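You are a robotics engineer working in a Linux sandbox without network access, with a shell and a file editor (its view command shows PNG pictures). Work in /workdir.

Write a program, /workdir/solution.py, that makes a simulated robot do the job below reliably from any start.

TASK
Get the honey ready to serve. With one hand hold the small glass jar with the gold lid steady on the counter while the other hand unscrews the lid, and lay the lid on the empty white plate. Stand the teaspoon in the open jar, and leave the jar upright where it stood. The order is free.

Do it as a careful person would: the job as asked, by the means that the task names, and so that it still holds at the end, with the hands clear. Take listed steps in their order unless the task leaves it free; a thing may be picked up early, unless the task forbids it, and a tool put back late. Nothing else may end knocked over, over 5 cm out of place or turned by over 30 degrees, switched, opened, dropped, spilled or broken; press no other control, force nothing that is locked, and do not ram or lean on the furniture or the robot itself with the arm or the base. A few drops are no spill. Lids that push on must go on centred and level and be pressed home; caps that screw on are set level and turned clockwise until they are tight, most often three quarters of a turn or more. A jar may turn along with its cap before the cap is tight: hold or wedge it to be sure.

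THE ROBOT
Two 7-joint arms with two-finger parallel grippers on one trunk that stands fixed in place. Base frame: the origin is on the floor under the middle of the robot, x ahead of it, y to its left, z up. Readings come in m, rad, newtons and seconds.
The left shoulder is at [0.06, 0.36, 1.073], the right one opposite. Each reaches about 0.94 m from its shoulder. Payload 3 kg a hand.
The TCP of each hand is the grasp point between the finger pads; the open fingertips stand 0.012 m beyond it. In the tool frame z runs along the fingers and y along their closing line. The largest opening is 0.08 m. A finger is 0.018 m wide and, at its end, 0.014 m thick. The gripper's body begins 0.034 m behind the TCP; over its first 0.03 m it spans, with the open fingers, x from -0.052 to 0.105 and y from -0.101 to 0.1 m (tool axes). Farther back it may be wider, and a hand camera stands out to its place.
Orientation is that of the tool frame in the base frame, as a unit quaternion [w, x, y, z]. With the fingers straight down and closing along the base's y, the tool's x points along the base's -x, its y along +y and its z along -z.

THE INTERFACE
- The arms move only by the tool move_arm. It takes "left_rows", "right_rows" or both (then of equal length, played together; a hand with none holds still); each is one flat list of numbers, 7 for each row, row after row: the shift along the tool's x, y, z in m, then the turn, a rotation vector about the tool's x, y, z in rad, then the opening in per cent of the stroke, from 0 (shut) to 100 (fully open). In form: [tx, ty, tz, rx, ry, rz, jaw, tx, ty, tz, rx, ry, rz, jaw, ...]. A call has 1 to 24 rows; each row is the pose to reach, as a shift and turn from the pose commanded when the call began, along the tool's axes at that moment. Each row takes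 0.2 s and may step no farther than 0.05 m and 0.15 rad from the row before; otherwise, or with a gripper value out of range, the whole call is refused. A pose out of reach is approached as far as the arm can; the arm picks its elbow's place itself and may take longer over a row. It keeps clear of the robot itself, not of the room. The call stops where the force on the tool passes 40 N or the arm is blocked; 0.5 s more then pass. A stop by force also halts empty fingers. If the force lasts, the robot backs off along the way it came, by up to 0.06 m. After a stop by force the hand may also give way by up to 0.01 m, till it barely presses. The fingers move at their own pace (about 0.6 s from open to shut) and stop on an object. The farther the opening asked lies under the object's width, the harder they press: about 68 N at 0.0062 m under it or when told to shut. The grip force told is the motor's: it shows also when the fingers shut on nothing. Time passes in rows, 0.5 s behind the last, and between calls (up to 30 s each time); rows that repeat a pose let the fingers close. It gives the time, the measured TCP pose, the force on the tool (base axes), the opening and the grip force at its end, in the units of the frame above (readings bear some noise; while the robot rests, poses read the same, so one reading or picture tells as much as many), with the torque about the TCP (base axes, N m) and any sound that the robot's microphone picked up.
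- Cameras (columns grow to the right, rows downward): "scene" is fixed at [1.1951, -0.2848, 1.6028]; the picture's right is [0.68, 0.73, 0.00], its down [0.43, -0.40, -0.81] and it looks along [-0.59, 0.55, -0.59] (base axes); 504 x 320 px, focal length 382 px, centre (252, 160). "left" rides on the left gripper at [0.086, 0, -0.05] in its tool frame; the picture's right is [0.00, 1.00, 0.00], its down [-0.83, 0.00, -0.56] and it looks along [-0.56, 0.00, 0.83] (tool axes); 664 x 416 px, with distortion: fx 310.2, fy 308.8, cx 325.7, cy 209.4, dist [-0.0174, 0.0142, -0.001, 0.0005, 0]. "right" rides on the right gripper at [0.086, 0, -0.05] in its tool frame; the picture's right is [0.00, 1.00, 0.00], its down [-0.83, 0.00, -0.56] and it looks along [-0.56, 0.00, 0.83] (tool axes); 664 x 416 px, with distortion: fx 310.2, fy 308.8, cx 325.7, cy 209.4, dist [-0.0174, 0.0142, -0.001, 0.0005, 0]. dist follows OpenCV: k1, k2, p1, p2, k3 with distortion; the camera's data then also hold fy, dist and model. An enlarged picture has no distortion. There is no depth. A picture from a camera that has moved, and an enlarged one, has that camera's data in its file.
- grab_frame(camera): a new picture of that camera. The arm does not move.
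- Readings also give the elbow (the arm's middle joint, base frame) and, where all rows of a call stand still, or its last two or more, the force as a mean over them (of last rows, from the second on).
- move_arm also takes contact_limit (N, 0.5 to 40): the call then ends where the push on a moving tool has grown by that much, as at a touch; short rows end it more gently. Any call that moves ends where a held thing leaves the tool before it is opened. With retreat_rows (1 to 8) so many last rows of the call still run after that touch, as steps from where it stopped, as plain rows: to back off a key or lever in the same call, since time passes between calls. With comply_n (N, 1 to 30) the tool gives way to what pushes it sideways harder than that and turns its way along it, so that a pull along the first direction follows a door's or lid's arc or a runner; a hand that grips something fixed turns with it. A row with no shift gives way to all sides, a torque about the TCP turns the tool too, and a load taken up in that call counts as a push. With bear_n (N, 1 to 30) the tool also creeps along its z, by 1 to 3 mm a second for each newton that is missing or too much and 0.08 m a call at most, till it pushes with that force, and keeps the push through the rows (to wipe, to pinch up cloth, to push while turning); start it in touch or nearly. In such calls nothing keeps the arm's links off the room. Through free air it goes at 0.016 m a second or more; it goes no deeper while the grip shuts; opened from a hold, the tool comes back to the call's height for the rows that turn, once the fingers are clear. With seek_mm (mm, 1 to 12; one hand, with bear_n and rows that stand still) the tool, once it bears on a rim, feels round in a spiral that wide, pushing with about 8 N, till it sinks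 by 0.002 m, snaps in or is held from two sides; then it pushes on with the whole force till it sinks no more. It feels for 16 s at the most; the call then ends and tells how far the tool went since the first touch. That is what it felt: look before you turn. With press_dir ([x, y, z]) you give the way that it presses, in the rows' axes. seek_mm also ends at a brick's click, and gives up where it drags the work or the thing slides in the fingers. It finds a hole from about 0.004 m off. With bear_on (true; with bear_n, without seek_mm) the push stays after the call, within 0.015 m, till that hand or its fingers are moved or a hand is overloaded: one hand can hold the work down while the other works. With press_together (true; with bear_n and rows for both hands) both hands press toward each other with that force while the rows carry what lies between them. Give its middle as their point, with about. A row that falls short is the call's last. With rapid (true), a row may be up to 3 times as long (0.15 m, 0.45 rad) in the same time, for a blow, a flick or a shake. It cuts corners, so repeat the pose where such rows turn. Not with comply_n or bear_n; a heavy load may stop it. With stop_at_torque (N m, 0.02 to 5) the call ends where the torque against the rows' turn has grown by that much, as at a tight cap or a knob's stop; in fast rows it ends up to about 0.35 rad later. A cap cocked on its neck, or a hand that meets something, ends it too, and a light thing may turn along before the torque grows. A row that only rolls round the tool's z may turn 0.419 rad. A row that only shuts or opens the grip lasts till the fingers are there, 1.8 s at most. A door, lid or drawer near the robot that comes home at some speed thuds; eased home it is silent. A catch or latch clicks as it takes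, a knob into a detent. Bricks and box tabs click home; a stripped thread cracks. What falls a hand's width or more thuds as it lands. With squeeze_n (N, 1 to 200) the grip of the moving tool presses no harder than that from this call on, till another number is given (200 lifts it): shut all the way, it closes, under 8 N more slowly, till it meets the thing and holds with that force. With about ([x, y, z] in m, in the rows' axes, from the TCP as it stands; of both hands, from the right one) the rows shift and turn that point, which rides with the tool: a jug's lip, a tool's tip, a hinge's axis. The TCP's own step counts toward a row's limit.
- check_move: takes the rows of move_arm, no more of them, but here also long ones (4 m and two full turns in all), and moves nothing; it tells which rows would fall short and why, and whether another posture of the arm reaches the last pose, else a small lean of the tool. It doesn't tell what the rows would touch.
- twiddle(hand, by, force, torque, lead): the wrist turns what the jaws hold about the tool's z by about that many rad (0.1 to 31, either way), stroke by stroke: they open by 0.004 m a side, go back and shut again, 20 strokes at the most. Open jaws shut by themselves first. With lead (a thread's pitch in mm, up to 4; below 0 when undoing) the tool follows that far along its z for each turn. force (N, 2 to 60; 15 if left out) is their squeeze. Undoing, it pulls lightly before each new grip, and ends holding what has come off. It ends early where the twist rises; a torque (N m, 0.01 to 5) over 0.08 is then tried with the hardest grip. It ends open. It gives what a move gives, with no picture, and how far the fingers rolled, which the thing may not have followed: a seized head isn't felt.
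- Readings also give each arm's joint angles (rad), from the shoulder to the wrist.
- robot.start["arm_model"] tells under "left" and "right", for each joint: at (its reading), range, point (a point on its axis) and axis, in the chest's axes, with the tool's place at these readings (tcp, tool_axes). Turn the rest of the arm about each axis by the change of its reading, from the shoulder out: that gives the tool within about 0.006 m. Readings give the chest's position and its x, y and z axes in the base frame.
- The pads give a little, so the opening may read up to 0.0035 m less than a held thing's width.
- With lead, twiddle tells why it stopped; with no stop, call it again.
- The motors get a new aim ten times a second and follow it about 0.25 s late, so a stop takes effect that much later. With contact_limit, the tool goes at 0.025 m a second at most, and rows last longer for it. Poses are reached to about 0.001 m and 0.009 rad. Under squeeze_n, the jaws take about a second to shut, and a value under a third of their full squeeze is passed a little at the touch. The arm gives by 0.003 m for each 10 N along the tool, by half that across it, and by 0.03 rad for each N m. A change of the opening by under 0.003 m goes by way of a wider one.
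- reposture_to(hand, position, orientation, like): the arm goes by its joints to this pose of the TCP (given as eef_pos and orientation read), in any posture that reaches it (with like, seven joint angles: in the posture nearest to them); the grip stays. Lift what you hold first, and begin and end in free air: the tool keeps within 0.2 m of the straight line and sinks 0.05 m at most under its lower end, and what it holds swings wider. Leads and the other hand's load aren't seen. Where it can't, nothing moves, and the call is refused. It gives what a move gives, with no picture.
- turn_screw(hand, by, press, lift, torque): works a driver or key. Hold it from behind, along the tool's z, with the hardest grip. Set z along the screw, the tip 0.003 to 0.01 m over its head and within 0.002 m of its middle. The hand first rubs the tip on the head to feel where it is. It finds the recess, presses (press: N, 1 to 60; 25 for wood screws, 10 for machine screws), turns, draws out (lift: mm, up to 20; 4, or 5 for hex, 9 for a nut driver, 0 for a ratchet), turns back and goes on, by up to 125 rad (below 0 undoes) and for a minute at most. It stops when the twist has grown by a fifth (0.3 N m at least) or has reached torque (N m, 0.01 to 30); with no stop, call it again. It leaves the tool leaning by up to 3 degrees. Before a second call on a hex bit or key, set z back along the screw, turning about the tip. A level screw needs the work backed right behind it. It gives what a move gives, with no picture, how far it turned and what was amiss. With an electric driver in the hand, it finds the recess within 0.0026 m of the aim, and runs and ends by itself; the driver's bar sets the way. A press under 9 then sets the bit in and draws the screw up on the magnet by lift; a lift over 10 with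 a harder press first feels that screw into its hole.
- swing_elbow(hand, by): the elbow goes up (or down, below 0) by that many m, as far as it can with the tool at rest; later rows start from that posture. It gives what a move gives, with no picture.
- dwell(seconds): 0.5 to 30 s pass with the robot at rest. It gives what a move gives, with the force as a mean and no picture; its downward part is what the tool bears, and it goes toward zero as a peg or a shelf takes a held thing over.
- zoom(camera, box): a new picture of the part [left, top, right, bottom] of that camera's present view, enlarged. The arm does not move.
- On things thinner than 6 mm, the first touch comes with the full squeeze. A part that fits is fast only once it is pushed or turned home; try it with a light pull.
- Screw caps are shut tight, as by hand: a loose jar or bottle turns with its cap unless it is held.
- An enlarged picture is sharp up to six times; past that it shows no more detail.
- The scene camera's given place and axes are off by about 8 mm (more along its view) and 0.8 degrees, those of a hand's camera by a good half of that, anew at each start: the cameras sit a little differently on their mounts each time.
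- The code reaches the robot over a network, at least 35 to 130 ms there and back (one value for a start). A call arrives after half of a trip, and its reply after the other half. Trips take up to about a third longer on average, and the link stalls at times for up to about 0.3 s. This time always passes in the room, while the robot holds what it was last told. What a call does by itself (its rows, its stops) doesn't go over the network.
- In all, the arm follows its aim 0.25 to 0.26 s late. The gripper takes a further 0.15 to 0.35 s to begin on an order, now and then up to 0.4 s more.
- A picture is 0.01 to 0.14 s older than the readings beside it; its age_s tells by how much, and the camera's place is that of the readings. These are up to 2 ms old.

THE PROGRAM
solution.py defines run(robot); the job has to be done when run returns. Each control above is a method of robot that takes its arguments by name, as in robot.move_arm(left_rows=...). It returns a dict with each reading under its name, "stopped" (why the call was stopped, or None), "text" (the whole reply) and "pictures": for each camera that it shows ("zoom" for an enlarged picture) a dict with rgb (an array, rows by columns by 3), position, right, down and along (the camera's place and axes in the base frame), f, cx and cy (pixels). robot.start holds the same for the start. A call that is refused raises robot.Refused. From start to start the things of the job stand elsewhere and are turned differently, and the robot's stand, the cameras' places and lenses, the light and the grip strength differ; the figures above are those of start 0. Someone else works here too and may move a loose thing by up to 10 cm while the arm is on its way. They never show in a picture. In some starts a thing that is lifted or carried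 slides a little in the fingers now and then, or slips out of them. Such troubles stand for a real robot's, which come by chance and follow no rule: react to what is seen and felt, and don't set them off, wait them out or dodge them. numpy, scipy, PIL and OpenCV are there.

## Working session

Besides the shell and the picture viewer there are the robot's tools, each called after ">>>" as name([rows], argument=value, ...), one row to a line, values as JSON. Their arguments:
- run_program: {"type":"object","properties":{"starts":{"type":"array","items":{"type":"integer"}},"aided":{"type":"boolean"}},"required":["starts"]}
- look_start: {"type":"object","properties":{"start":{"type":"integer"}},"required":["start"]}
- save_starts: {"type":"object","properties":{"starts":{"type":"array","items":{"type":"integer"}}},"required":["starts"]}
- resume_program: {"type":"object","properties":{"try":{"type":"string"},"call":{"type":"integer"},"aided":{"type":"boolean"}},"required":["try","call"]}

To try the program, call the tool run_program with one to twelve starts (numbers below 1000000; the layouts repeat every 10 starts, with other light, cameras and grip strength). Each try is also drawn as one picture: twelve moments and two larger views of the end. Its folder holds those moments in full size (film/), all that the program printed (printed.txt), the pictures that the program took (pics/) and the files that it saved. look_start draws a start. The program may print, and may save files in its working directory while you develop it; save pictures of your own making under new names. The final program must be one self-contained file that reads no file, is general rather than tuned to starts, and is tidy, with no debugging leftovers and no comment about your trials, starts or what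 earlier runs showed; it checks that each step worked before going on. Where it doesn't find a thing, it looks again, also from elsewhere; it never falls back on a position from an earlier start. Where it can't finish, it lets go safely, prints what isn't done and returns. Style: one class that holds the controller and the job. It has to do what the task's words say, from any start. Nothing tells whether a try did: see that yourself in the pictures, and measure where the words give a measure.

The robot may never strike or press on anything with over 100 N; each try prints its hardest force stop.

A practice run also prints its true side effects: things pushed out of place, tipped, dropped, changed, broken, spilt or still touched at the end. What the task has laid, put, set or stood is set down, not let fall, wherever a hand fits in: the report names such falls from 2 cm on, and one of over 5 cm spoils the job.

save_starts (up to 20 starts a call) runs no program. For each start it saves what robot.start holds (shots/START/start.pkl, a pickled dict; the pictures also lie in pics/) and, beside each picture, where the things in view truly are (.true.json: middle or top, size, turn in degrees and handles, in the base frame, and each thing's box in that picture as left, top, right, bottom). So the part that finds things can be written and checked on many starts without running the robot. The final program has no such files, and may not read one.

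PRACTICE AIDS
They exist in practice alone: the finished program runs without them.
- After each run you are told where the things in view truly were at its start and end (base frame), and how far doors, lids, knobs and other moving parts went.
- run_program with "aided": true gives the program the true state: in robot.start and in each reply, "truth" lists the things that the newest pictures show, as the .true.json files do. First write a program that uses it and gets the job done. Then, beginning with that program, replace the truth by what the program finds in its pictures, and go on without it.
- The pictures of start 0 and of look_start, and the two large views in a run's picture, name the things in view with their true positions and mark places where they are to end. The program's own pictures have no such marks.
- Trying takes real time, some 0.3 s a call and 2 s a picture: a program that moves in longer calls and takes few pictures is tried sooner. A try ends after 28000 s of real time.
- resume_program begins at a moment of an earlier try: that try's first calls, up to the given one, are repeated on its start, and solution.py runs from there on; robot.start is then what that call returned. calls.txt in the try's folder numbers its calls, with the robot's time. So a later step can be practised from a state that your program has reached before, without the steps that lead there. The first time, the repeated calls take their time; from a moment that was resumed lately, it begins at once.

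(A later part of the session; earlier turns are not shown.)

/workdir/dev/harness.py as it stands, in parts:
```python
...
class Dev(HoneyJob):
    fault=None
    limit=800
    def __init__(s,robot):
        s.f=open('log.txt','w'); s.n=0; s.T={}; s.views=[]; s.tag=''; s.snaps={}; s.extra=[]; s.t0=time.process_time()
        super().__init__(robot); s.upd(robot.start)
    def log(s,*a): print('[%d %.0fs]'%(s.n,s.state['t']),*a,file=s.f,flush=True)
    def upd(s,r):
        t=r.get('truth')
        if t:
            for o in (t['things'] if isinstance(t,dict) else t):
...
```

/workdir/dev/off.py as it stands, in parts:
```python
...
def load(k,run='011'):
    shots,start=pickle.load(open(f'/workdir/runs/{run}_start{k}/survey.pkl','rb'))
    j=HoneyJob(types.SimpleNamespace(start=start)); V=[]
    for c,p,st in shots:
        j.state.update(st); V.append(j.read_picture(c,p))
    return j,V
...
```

View /workdir/runs/060_start200/film.png

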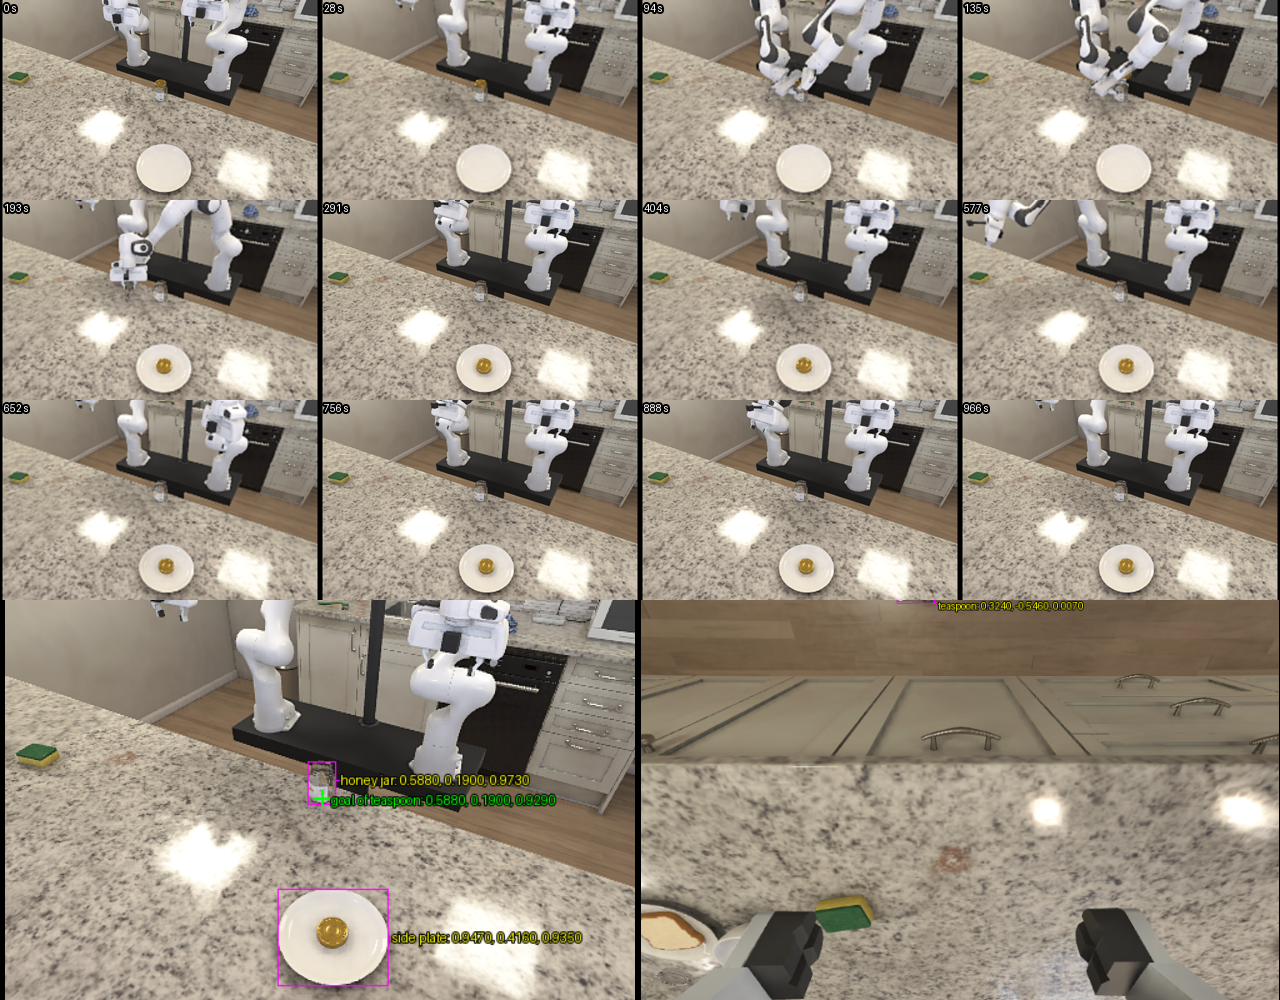

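View /workdir/runs/060_start203/film.png

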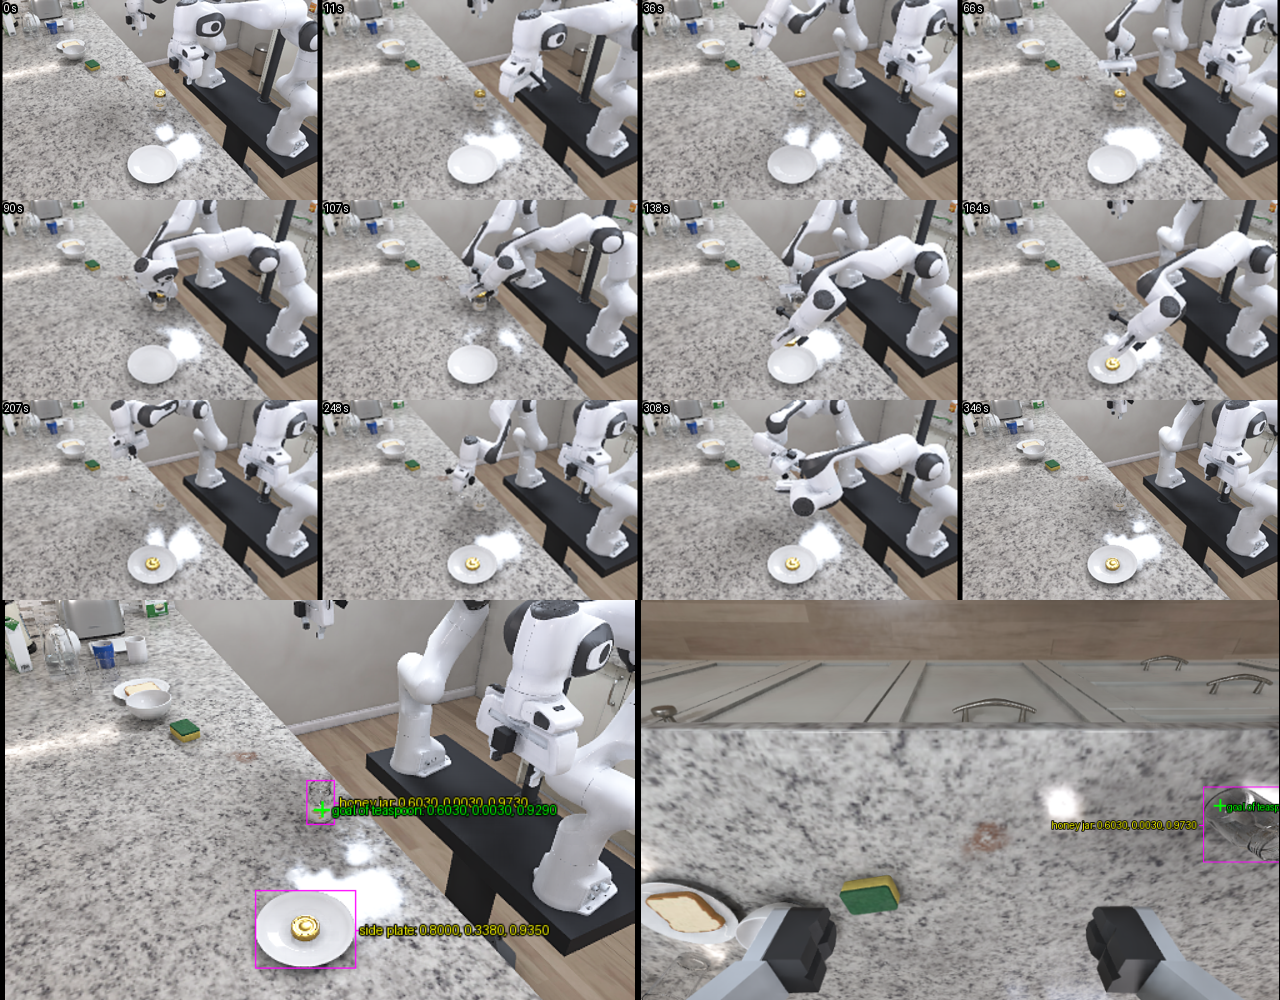

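View /tmp/end060.png

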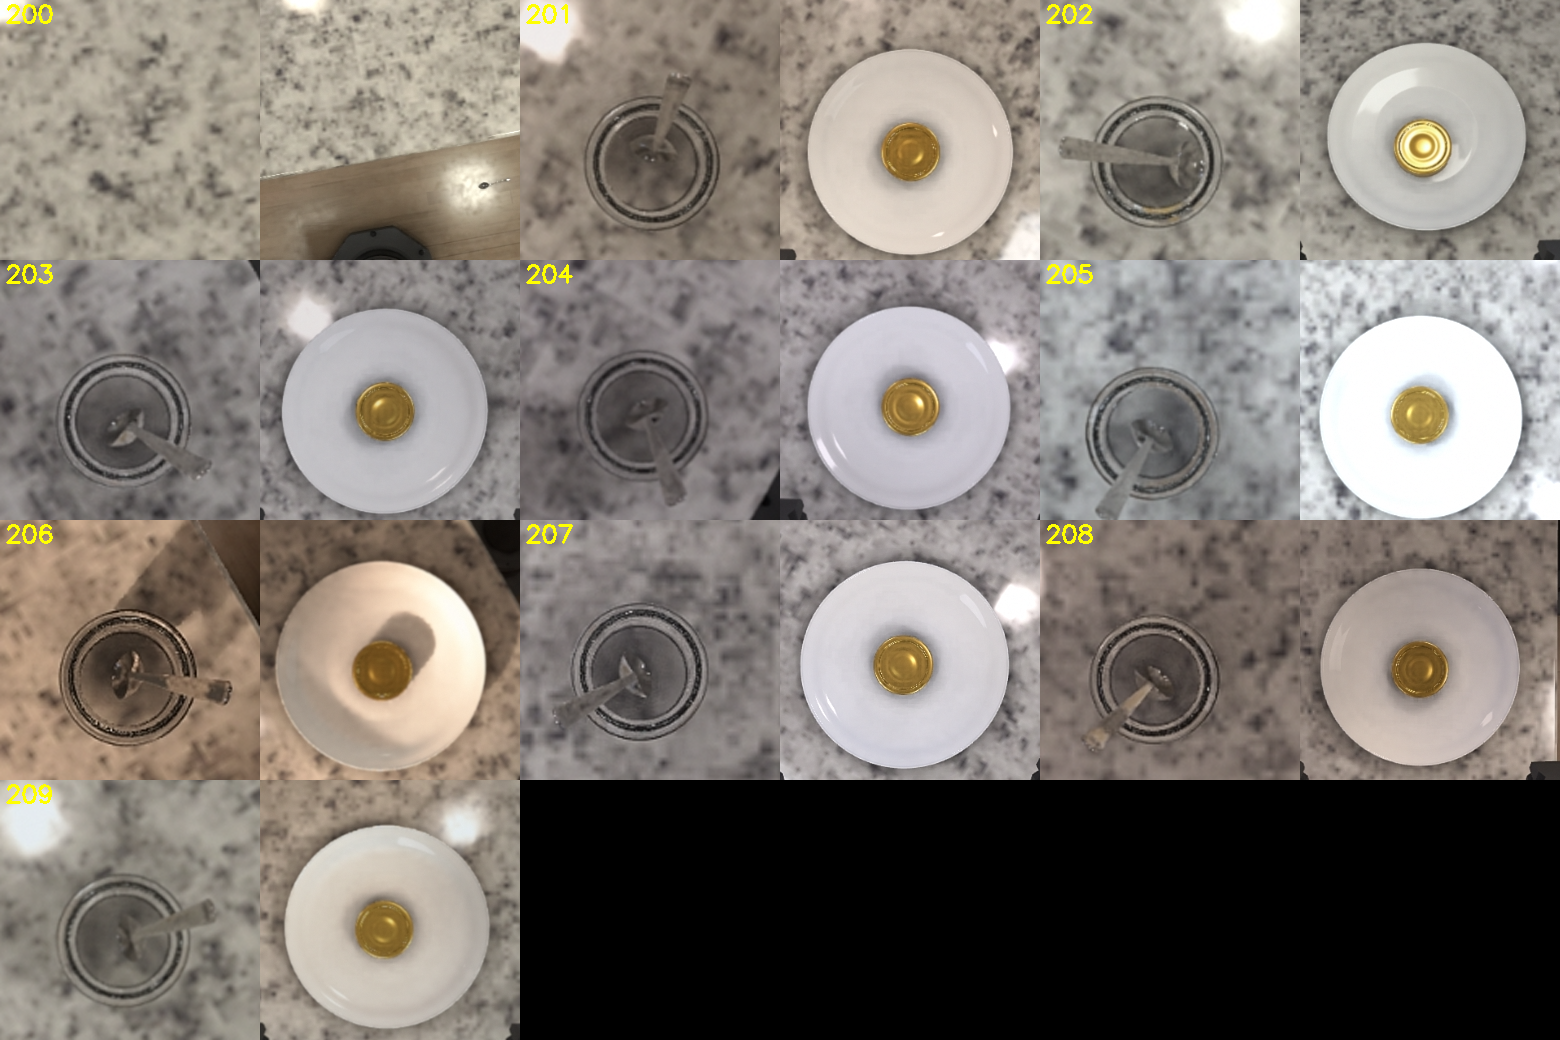

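```bash
cd /workdir; ls runs/060_start200/pics | tr '\n' ' ' | cut -c1-2500; echo; cat dev/mont.py; ls runs/060_start203/pics | tail -30 | tr '\n' ' '
```

```text
000_left.json 000_left.png 000_right.json 000_right.png 000_scene.json 000_scene.png 002_left.json 002_left.png 004_right.json 004_right.png 006_scene.json 006_scene.png 008_scene.json 008_scene.png 009_zoom.json 009_zoom.png 015_left.json 015_left.png 019_left.json 019_left.png 022_left.json 022_left.png 027_left.json 027_left.png 033_right.json 033_right.png 037_right.json 037_right.png 040_right.json 040_right.png 045_right.json 045_right.png 052_right.json 052_right.png 055_right.json 055_right.png 063_left.json 063_left.png 099_left.json 099_left.png 118_left.json 118_left.png 124_left.json 124_left.png 127_left.json 127_left.png 142_left.json 142_left.png 146_left.json 146_left.png 161_left.json 161_left.png 162_zoom.json 162_zoom.png 165_left.json 165_left.png 168_left.json 168_left.png 171_left.json 171_left.png 175_left.json 175_left.png 179_left.json 179_left.png 182_left.json 182_left.png 185_left.json 185_left.png 189_left.json 189_left.png 195_right.json 195_right.png 198_right.json 198_right.png 202_right.json 202_right.png 205_right.json 205_right.png 207_scene.json 207_scene.png 208_zoom.json 208_zoom.png 216_left.json 216_left.png 228_left.json 228_left.png 231_left.json 231_left.png 234_left.json 234_left.png 238_left.json 238_left.png 241_left.json 241_left.png 244_left.json 244_left.png 248_left.json 248_left.png 252_left.json 252_left.png 258_right.json 258_right.png 261_right.json 261_right.png 264_right.json 264_right.png 267_right.json 267_right.png 269_scene.json 269_scene.png 270_zoom.json 270_zoom.png 277_left.json 277_left.png 289_left.json 289_left.png 292_left.json 292_left.png 295_left.json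 295_left.png 298_left.json 298_left.png 302_left.json 302_left.png 305_left.json 305_left.png 308_left.json 308_left.png 312_left.json 312_left.png 317_right.json 317_right.png 320_right.json 320_right.png 325_right.json 325_right.png 329_right.json 329_right.png 331_scene.json 331_scene.png 332_zoom.json 332_zoom.png 336_left.json 336_left.png 339_left.json 339_left.png 342_left.json 342_left.png 347_left.json 347_left.png 352_left.json 352_left.png 355_left.json 355_left.png 358_left.json 358_left.png 361_left.json 361_left.png 366_right.json 366_right.png 370_right.json 370_right.png 373_right.json 373_right.png 377_right.json 377_right.png 379_scene.json 379_scene.png 380_zoom.json 380_zoom.png 384_right.json 384_right.png 387_right.json 387_right.png 390_right.json 390_right.png 394_right.json 394_right.png 398_right.json 398_right.pn

import sys,cv2,numpy as np
def mont(files,out,cols,scale=1.0):
    ims=[cv2.imread(f) if isinstance(f,str) else f for f in files]
    h=max(i.shape[0] for i in ims); w=max(i.shape[1] for i in ims)
    rows=(len(ims)+cols-1)//cols
    M=np.zeros((rows*h,cols*w,3),np.uint8)
    for k,i in enumerate(ims):
        M[k//cols*h:k//cols*h+i.shape[0],k%cols*w:k%cols*w+i.shape[1]]=i
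    if scale!=1: M=cv2.resize(M,None,fx=scale,fy=scale,interpolation=cv2.INTER_AREA)
    cv2.imwrite(out,M)
if __name__=='__main__':
    mont(sys.argv[4:],sys.argv[1],int(sys.argv[2]),float(sys.argv[3]))
124_right.json 124_right.png 143_right.json 143_right.png 146_right.json 146_right.png 159_right.json 159_right.png 162_right.json 162_right.png 178_right.json 178_right.png 182_right.json 182_right.png 197_left.json 197_left.png 201_left.json 201_left.png 214_left.json 214_left.png 215_zoom.json 215_zoom.png 218_left.json 218_left.png 220_scene.json 220_scene.png 221_zoom.json 221_zoom.png 224_left.json 224_left.png 
```

```bash
cd /workdir/runs/060_start200/pics; python ../../../dev/mont.py /tmp/m.png 3 0.75 127_left.png 142_left.png 146_left.png 161_left.png 165_left.png 168_left.png; for f in 127 142 146 161 165; do python -c "
import json;d=json.load(open('${f}_left.json'));print($f,[round(x,3) for x in d['position']],[round(x,2) for x in d['along']])"; done; cd /workdir; printf "import sys; sys.path.insert(0,'/workdir/dev')\nfrom harness import run\n" > solution.py; sed -i 's/s.n>700/s.n>s.most/; s/^    limit=800/    limit=800\n    most=700/' dev/harness.py; grep -n "most" dev/harness.py
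```

```text
127 [0.714, 0.064, 1.15] [-0.28, -0.17, -0.94]
142 [0.721, 0.149, 1.243] [-0.01, -0.0, -1.0]
146 [0.674, 0.088, 1.15] [-0.28, -0.17, -0.94]
161 [0.586, 0.188, 1.243] [-0.0, -0.0, -1.0]
165 [0.65, 0.127, 1.243] [-0.0, -0.0, -1.0]
9:    most=700
24:        if time.process_time()-s.t0>s.limit or s.n>s.most: raise TimeoutError('dev time limit')
```

View /tmp/m.png

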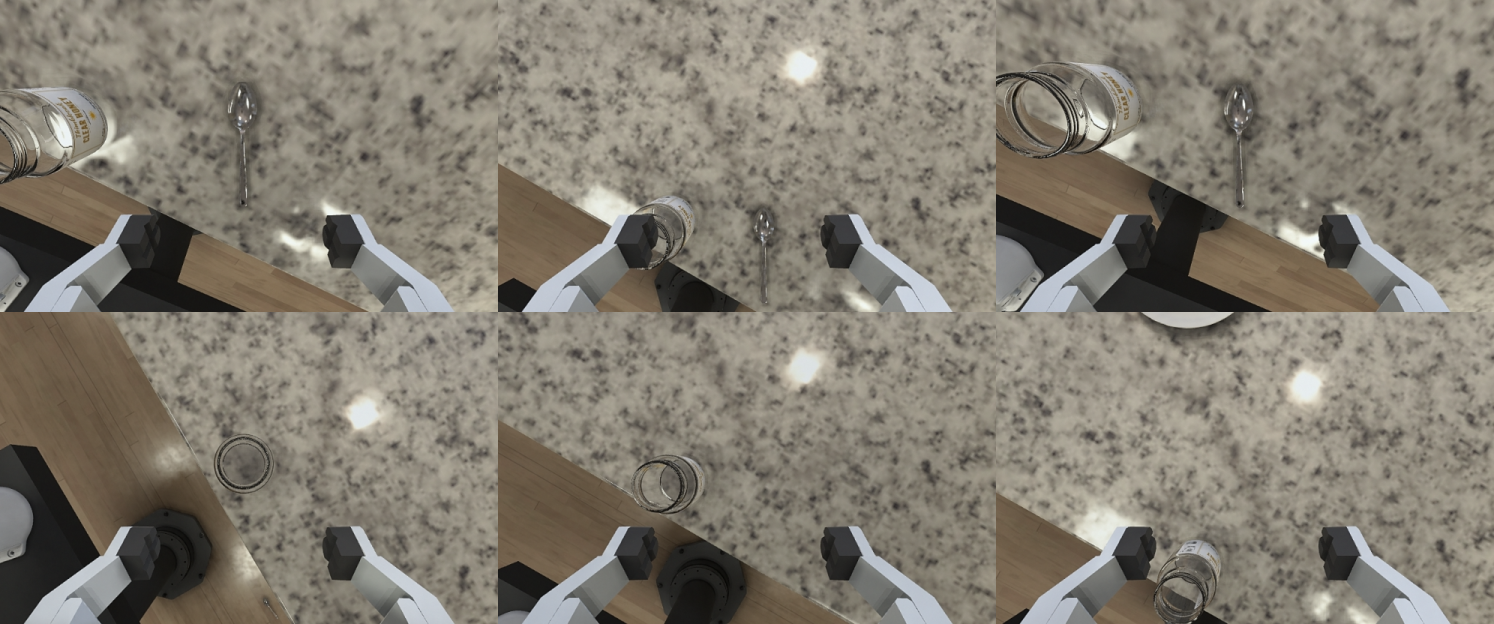

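```bash
cd /workdir; cat > solution.py <<'E'
import sys; sys.path.insert(0,'/workdir/dev')
from harness import *
Dev.most=190
E
```

```text
(no output)
```

>>> run_program(starts=[200,204,203,201], aided=true)

```text
start 200: the program ran to its end; ended at 260 s after 148 calls; force stops 0; side effects: none; picture: runs/061_start200/film.png
truly, at the start (base frame, m): honey jar middle [0.588, 0.189, 0.973], turned 48.0 degrees; side plate middle [0.951, 0.407, 0.935], turned -27.0 degrees; teaspoon middle [0.651, 0.026, 0.932], turned 31.0 degrees; honey jar top [0.588, 0.189, 0.929], turned 48.0 degrees; lid middle [0.588, 0.189, 1.017], turned 48.0 degrees
truly, at the end (base frame, m): honey jar middle [0.588, 0.189, 0.973], turned 48.0 degrees; side plate middle [0.951, 0.407, 0.935], turned -27.0 degrees; teaspoon middle [0.58, 0.177, 0.997], turned 59.0 degrees; honey jar top [0.588, 0.189, 0.929], turned 48.0 degrees
truly, parts that move: middle unit top drawer slides from 0 (shut) to 480 (open) mm: 0 at the start, 0 to 0 on the way, 0 at the end
The honey is ready to serve.
calls 148 cpu 24 TRUE lid-plate 0.002 h 0.013 tilt 0 | spoon-jar 0.014 h 0.072 | jar tilt 0

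start 204: the program ran to its end; ended at 260 s after 150 calls; force stops 0; side effects: none; picture: runs/061_start204/film.png
truly, at the start (base frame, m): honey jar middle [0.575, -0.026, 0.973], turned 122.0 degrees; side plate middle [0.888, 0.338, 0.935], turned -108.0 degrees; teaspoon middle [0.869, -0.034, 0.932], turned 19.0 degrees; honey jar top [0.575, -0.026, 0.929], turned 122.0 degrees; lid middle [0.575, -0.026, 1.017], turned 122.0 degrees
truly, at the end (base frame, m): honey jar middle [0.576, -0.026, 0.973], turned 121.0 degrees; side plate middle [0.888, 0.338, 0.935], turned -108.0 degrees; teaspoon middle [0.566, -0.017, 0.996], turned -38.0 degrees; honey jar top [0.576, -0.026, 0.929], turned 121.0 degrees
The honey is ready to serve.
calls 150 cpu 23 TRUE lid-plate 0.003 h 0.013 tilt 0 | spoon-jar 0.013 h 0.071 | jar tilt 0

start 203: the program ran to its end; ended at 249 s after 143 calls; force stops 0; side effects: none; picture: runs/061_start203/film.png
truly, at the start (base frame, m): honey jar middle [0.602, 0.001, 0.973], turned 156.0 degrees; side plate middle [0.8, 0.338, 0.935], turned 130.0 degrees; teaspoon middle [0.671, -0.314, 0.932], turned -96.0 degrees; honey jar top [0.602, 0.001, 0.929], turned 156.0 degrees; lid middle [0.602, 0.001, 1.017], turned 156.0 degrees; sponge middle [0.8, -0.58, 0.941]
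truly, at the end (base frame, m): honey jar middle [0.603, 0.002, 0.973], turned 156.0 degrees; side plate middle [0.8, 0.338, 0.935], turned 130.0 degrees; honey jar top [0.603, 0.002, 0.929], turned 156.0 degrees
The honey is ready to serve.
calls 143 cpu 23 TRUE lid-plate 0.002 h 0.013 tilt 0 | spoon-jar 0.014 h 0.071 | jar tilt 0

start 201: the program ran to its end; ended at 352 s after 191 calls; force stops 0; side effects: none; picture: runs/061_start201/film.png
truly, at the start (base frame, m): honey jar middle [0.809, 0.253, 0.973], turned 37.0 degrees; side plate middle [0.624, 0.606, 0.935], turned 6.0 degrees; teaspoon middle [0.568, -0.114, 0.932], turned -130.0 degrees; honey jar top [0.809, 0.253, 0.929], turned 37.0 degrees; lid middle [0.809, 0.253, 1.017], turned 37.0 degrees
truly, at the end (base frame, m): honey jar middle [0.811, 0.253, 0.973], turned 39.0 degrees; side plate middle [0.624, 0.606, 0.935], turned 6.0 degrees; teaspoon middle [0.81, 0.257, 0.991], turned -71.0 degrees; lid middle [0.626, 0.608, 0.938], turned 141.0 degrees
FAIL 191 TimeoutError('dev time limit')
calls 191 cpu 27 TRUE lid-plate 0.003 h 0.013 tilt 0 | spoon-jar 0.004 h 0.066 | jar tilt 0
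```

```bash
cd /workdir; for d in runs/054_start*; do echo $d $(grep -c Setback $d/printed.txt) $(grep -c slipped $d/printed.txt); done; sed -n '100,160p' runs/060_start204/calls.txt | tr '\n' ';'; echo; ls runs/060_start204/pics | grep png | tr '\n' ' '; cat runs/060_start204/printed.txt
```

```text
runs/054_start100 0 0
runs/054_start101 0 0
runs/054_start103 0 0
runs/054_start104 0 0
runs/054_start105 0 0
runs/054_start106 0 0
runs/054_start107 0 0
runs/054_start108 0 0
runs/054_start109 0 0
100 181.5 s reposture_to;101 182.6 s dwell;102 182.6 s grab_frame;103 185.5 s reposture_to;104 187.9 s reposture_to;105 190.8 s reposture_to;106 193.8 s reposture_to;107 196.7 s reposture_to;108 197.8 s dwell;109 197.9 s grab_frame;110 200.7 s move_arm;111 204.6 s move_arm;112 207.9 s move_arm;113 211.9 s move_arm;114 213.7 s move_arm;115 215.7 s move_arm;116 217.7 s move_arm;117 219.9 s move_arm;118 221.6 s reposture_to;119 222.7 s dwell;120 222.8 s grab_frame;121 225.6 s reposture_to;122 226.7 s dwell;123 226.8 s grab_frame;124 229.7 s move_arm;125 233.3 s move_arm;126 236.7 s move_arm;127 239.8 s move_arm;128 241.4 s move_arm;129 243.4 s move_arm;130 245.2 s move_arm;131 247.2 s move_arm;132 248.3 s reposture_to;133 249.4 s dwell;134 249.5 s grab_frame;135 252.7 s reposture_to;136 254.2 s reposture_to;137 255.3 s dwell;138 255.4 s grab_frame;139 258.7 s move_arm;140 262.3 s move_arm;141 265.1 s move_arm;142 268.7 s move_arm;143 270.2 s move_arm;144 271.6 s move_arm;145 273.4 s move_arm;146 274.9 s reposture_to;147 276.0 s reposture_to;148 278.2 s reposture_to;149 280.1 s reposture_to;150 281.8 s reposture_to;151 282.9 s dwell;152 282.9 s grab_frame;153 284.6 s move_arm;154 285.8 s dwell;155 285.9 s grab_frame;156 286.9 s move_arm;157 291.3 s move_arm;158 295.9 s move_arm;159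 297.6 s move_arm;160 299.7 s move_arm;
000_left.png 000_right.png 000_scene.png 002_left.png 004_right.png 006_scene.png 008_scene.png 009_zoom.png 014_left.png 017_left.png 021_left.png 026_left.png 032_right.png 035_right.png 039_right.png 044_right.png 051_right.png 054_right.png 063_left.png 107_left.png 122_right.png 126_left.png 134_right.png 147_right.png 150_right.png 163_right.png 167_right.png 183_left.png 186_left.png 202_right.png 203_zoom.png 206_right.png 208_scene.png 209_zoom.png 214_left.png Setback: the fingers have not found the spoon's handle
Setback: the fingers have not found the spoon's handle
The honey is ready to serve.
```

```bash
cd /workdir/runs/060_start204/pics; python ../../../dev/mont.py /tmp/m.png 3 0.75 134_right.png 147_right.png 150_right.png 163_right.png 167_right.png 122_right.png; cd /workdir; grep -n "pick_spoon" -A16 runs/061_start204/log.txt | cut -c1-230; grep -c "slipped" runs/05[0-3]*/log.txt | grep -v ":0"; ls -d runs/05[0-3]* | wc -l
```

```text
96:[95 168s] == pick_spoon ['right', (25, True, 0)] 
97-[96 171s] reposture_to left {} p [0.6541 0.4085 1.2521] F [0.0, 1.0, -0.4] T [-0.02, -0.01, -0.01] w 0.0801 clr [0.238 0.262] 
98-[97 173s] reposture_to left {} p [0.4197 0.42   1.2644] F [-0.4, 0.3, -0.1] T [0.01, -0.02, 0.01] w 0.0801 clr [0.234 0.269] 
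99-[98 176s] reposture_to right {} p [ 0.6793 -0.0744  1.1317] F [0.0, -0.1, -0.7] T [0.01, -0.03, 0.0] w 0.0798 clr [0.211 0.125] 
100-[99 179s] reposture_to right {} p [ 0.7679 -0.0705  1.1033] F [0.2, 0.7, 0.3] T [0.0, 0.0, 0.0] w 0.0798 clr [0.192 0.112] 
101-[100 182s] reposture_to right {} p [ 0.8338 -0.0458  1.0758] F [0.6, -0.8, 0.3] T [0.0, -0.05, -0.01] w 0.0798 clr [0.131 0.132] 
102-[102 183s]     find_spoon 1 -> [ 0.866 -0.036 18.   ] score 3.99 err mm [-3. -2.]
103-[103 186s] move_arm right {} p [ 0.8229 -0.0503  0.9977] F [-0.1, 0.1, 0.4] T [0.0, 0.0, 0.02] w 0.0297 clr [0.073 0.049] 
104-[104 189s] move_arm right {'contact_limit': 4} p [ 0.8236 -0.0514  0.9469] F [-0.3, -0.1, -0.6] T [0.0, -0.01, 0.01] w 0.0297 clr [0.025 0.001] 
105-[105 193s] move_arm right {'contact_limit': 2.5} p [ 0.8248 -0.0497  0.94  ] F [0.7, 1.0, -0.3] T [0.01, 0.01, -0.02] w 0.0297 clr [ 0.02  -0.002] ['stopped in row 15 (right hand): the force on the tool changed by as mu']
106-[106 196s] move_arm right {'squeeze_n': 6} p [ 0.8247 -0.0495  0.94  ] F [1.0, 0.2, 0.1] T [-0.01, 0.01, -0.04] w 0.0085 clr [ 0.02  -0.009] 
107-[107 197s] move_arm right {'squeeze_n': 60} p [ 0.8247 -0.0496  0.94  ] F [0.6, -0.1, -0.1] T [0.02, -0.02, -0.01] w 0.0078 clr [ 0.019 -0.01 ] 
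108-[108 199s] move_arm right {'squeeze_n': 60} p [ 0.8247 -0.0495  0.94  ] F [-1.0, 0.0, -0.6] T [-0.01, -0.01, -0.02] w 0.008 clr [ 0.019 -0.01 ] 
109-[109 201s] move_arm right {} p [ 0.8244 -0.0501  1.0011] F [0.2, -0.2, -0.3] T [0.0, -0.02, 0.02] w 0.008 clr [0.077 0.052] 
110-[109 201s]    TRUTH teaspoon [ 0.869 -0.035  0.993] 19.0 0
111-[109 201s] == stand_spoon [] 
112-[110 202s] reposture_to right {} p [ 0.7906 -0.1577  1.0538] F [0.1, -0.5, -0.5] T [0.04, 0.02, -0.01] w 0.008 clr [0.186 0.072] 
runs/051_start62/log.txt:17
runs/052_start48/log.txt:2
runs/053_start53/log.txt:3
runs/053_start54/log.txt:7
runs/053_start56/log.txt:1
runs/053_start57/log.txt:2
runs/053_start58/log.txt:1
runs/053_start60/log.txt:1
19
```

View /tmp/m.png

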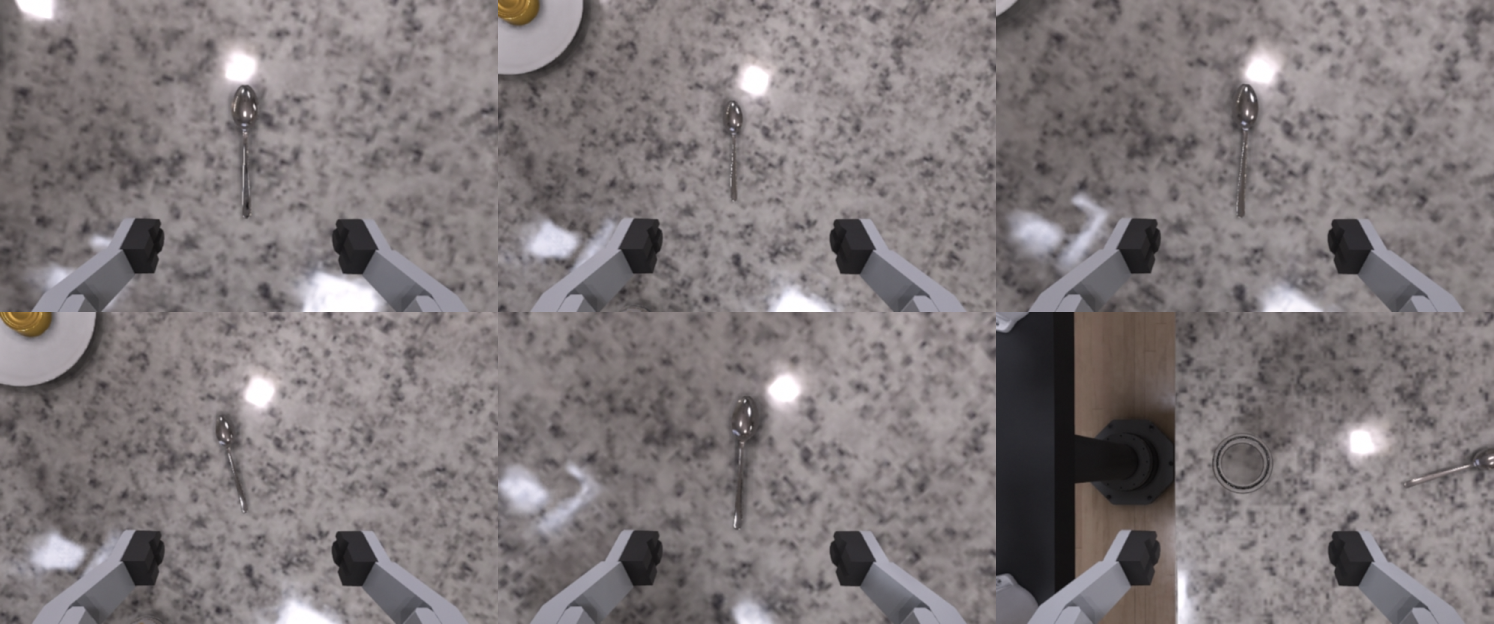

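```bash
cd /workdir; cat > dev/x2.py <<'E'
import numpy as np
def show(r,h):
    print('t',r['t'],'p',r[h+'_eef_pos'],'F',r[h+'_ft_force'],'w',r[h+'_gripper_width'],'gf',r[h+'_gripper_force'],'stopped',r.get('stopped'))
    t=r.get('truth')
    if t:
        for o in (t['things'] if isinstance(t,dict) else t):
            if o['name']=='teaspoon': print('   spoon',o.get('centre'),o.get('yaw'),o.get('tilt'))
def run(robot):
    s=robot.start
    h=min(('left','right'),key=lambda h:s[h+'_eef_pos'][2])
    show(s,h); print([l for l in s['text'].split('\n') if not l.startswith(('left','right','chest','truth'))][:6])
    r=robot.dwell(seconds=0.5); show(r,h)
    r=robot.grab_frame(camera=h); show(r,h)
    robot.zoom(camera=h,box=[245,230,405,350])
E
printf "import sys; sys.path.insert(0,'/workdir/dev')\nfrom x2 import run\n" > solution.py
```

```text
(no output)
```

>>> resume_program(try="060_start204", call=112, aided=true)

```text
start 204: the program crashed; ended at 209 s after 2 calls; force stops 0; side effects: none; picture: runs/062_start204/film.png
truly, at the start (base frame, m): honey jar middle [0.575, -0.026, 0.973], turned 122.0 degrees; side plate middle [0.888, 0.338, 0.935], turned -108.0 degrees; teaspoon middle [0.869, -0.034, 0.932], turned 19.0 degrees; honey jar top [0.575, -0.026, 0.929], turned 122.0 degrees; lid middle [0.575, -0.026, 1.017], turned 122.0 degrees
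truly, at the end (base frame, m): honey jar middle [0.576, -0.026, 0.973], turned 122.0 degrees; side plate middle [0.888, 0.338, 0.935], turned -109.0 degrees; teaspoon middle [0.869, -0.034, 0.932], turned 19.0 degrees; honey jar top [0.576, -0.026, 0.929], turned 122.0 degrees; lid middle [0.89, 0.337, 0.938], turned -135.0 degrees
t 207.9 p [0.8269, -0.0452, 0.9397] F [-0.2, -0.2, -0.4] w 0.03 gf 0.0 stopped stopped in row 14 (right hand): the force on the tool changed by as much as was asked; the commanded pose now lies on the row's line, as far along as the tool got
   spoon [0.869, -0.034, 0.932] 19.0 0
['t: 207.9', "stopped in row 14 (right hand): the force on the tool changed by as much as was asked; the commanded pose now lies on the row's line, as far along as the tool got"]
t 208.9 p [0.8269, -0.0452, 0.9397] F [-0.6, -1.2, 0.6] w 0.03 gf 0.0 stopped None
   spoon [0.869, -0.034, 0.932] 19.0 0
Traceback (most recent call last):
  File "/workdir/dev/x2.py", line 13, in run
    r=robot.grab_frame(camera=h); show(r,h)
                                  ~~~~^^^^^
  File "/workdir/dev/x2.py", line 3, in show
    print('t',r['t'],'p',r[h+'_eef_pos'],'F',r[h+'_ft_force'],'w',r[h+'_gripper_width'],'gf',r[h+'_gripper_force'],'stopped',r.get('stopped'))
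              ~^^^^^
KeyError: 't'
```

>>> resume_program(try="060_start204", call=114, aided=true)

```text
start 204: the program crashed; ended at 215 s after 2 calls; force stops 1, the hardest at 40 N; side effects: none; picture: runs/063_start204/film.png
truly, at the start (base frame, m): honey jar middle [0.575, -0.026, 0.973], turned 122.0 degrees; side plate middle [0.888, 0.338, 0.935], turned -108.0 degrees; teaspoon middle [0.869, -0.034, 0.932], turned 19.0 degrees; honey jar top [0.575, -0.026, 0.929], turned 122.0 degrees; lid middle [0.575, -0.026, 1.017], turned 122.0 degrees
truly, at the end (base frame, m): honey jar middle [0.576, -0.026, 0.973], turned 122.0 degrees; side plate middle [0.888, 0.338, 0.935], turned -109.0 degrees; teaspoon middle [0.863, -0.02, 0.932], turned 32.0 degrees; honey jar top [0.576, -0.026, 0.929], turned 122.0 degrees; middle unit top drawer middle [0.745, 0.207, 0.77], slid to 0.0 (shut 0.0, open 0.48); lid middle [0.89, 0.337, 0.938], turned -135.0 degrees
truly, parts that move: middle unit top drawer slides from 0 (shut) to 480 (open) mm: 0 at the start, 0 to 0 on the way, 0 at the end
t 213.7 p [0.8255, -0.0451, 0.9398] F [-0.8, -0.3, 0.0] w 0.0218 gf 0.0 stopped None
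   spoon [0.863, -0.02, 0.932] 32.0 18
['t: 213.7', 'stops so far: 1, the hardest at 40 N']
t 214.8 p [0.8255, -0.0451, 0.9398] F [0.4, -0.3, 0.1] w 0.0218 gf 0.1 stopped None
   spoon [0.863, -0.02, 0.932] 32.0 18
Traceback (most recent call last):
  File "/workdir/dev/x2.py", line 13, in run
    r=robot.grab_frame(camera=h); show(r,h)
                                  ~~~~^^^^^
  File "/workdir/dev/x2.py", line 3, in show
    print('t',r['t'],'p',r[h+'_eef_pos'],'F',r[h+'_ft_force'],'w',r[h+'_gripper_width'],'gf',r[h+'_gripper_force'],'stopped',r.get('stopped'))
              ~^^^^^
KeyError: 't'
```

>>> resume_program(try="060_start200", call=111, aided=true)

```text
start 200: the program crashed; ended at 205 s after 2 calls; force stops 0; side effects: teaspoon is still touched; picture: runs/064_start200/film.png
truly, at the start (base frame, m): honey jar middle [0.588, 0.189, 0.973], turned 48.0 degrees; side plate middle [0.951, 0.407, 0.935], turned -27.0 degrees; teaspoon middle [0.651, 0.026, 0.932], turned 31.0 degrees; honey jar top [0.588, 0.189, 0.929], turned 48.0 degrees; lid middle [0.588, 0.189, 1.017], turned 48.0 degrees
truly, at the end (base frame, m): honey jar middle [0.588, 0.19, 0.973], turned 48.0 degrees; side plate middle [0.951, 0.407, 0.935], turned -27.0 degrees; teaspoon middle [0.651, 0.026, 0.981], turned 31.0 degrees; honey jar top [0.588, 0.19, 0.929], turned 48.0 degrees; middle unit top drawer middle [0.795, 0.207, 0.77], slid to 0.0 (shut 0.0, open 0.48)
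truly, parts that move: middle unit top drawer slides from 0 (shut) to 480 (open) mm: 0 at the start, 0 to 0 on the way, 0 at the end
t 203.8 p [0.6104, 0.0024, 1.0003] F [-0.7, -0.3, -0.5] w 0.0082 gf 55.7 stopped None
   spoon [0.651, 0.026, 0.981] 31.0 14
['t: 203.8']
t 204.9 p [0.6103, 0.0023, 1.0002] F [-0.8, -0.4, 0.2] w 0.0082 gf 55.7 stopped None
   spoon [0.651, 0.026, 0.981] 31.0 14
Traceback (most recent call last):
  File "/workdir/dev/x2.py", line 13, in run
    r=robot.grab_frame(camera=h); show(r,h)
                                  ~~~~^^^^^
  File "/workdir/dev/x2.py", line 3, in show
    print('t',r['t'],'p',r[h+'_eef_pos'],'F',r[h+'_ft_force'],'w',r[h+'_gripper_width'],'gf',r[h+'_gripper_force'],'stopped',r.get('stopped'))
              ~^^^^^
KeyError: 't'
```

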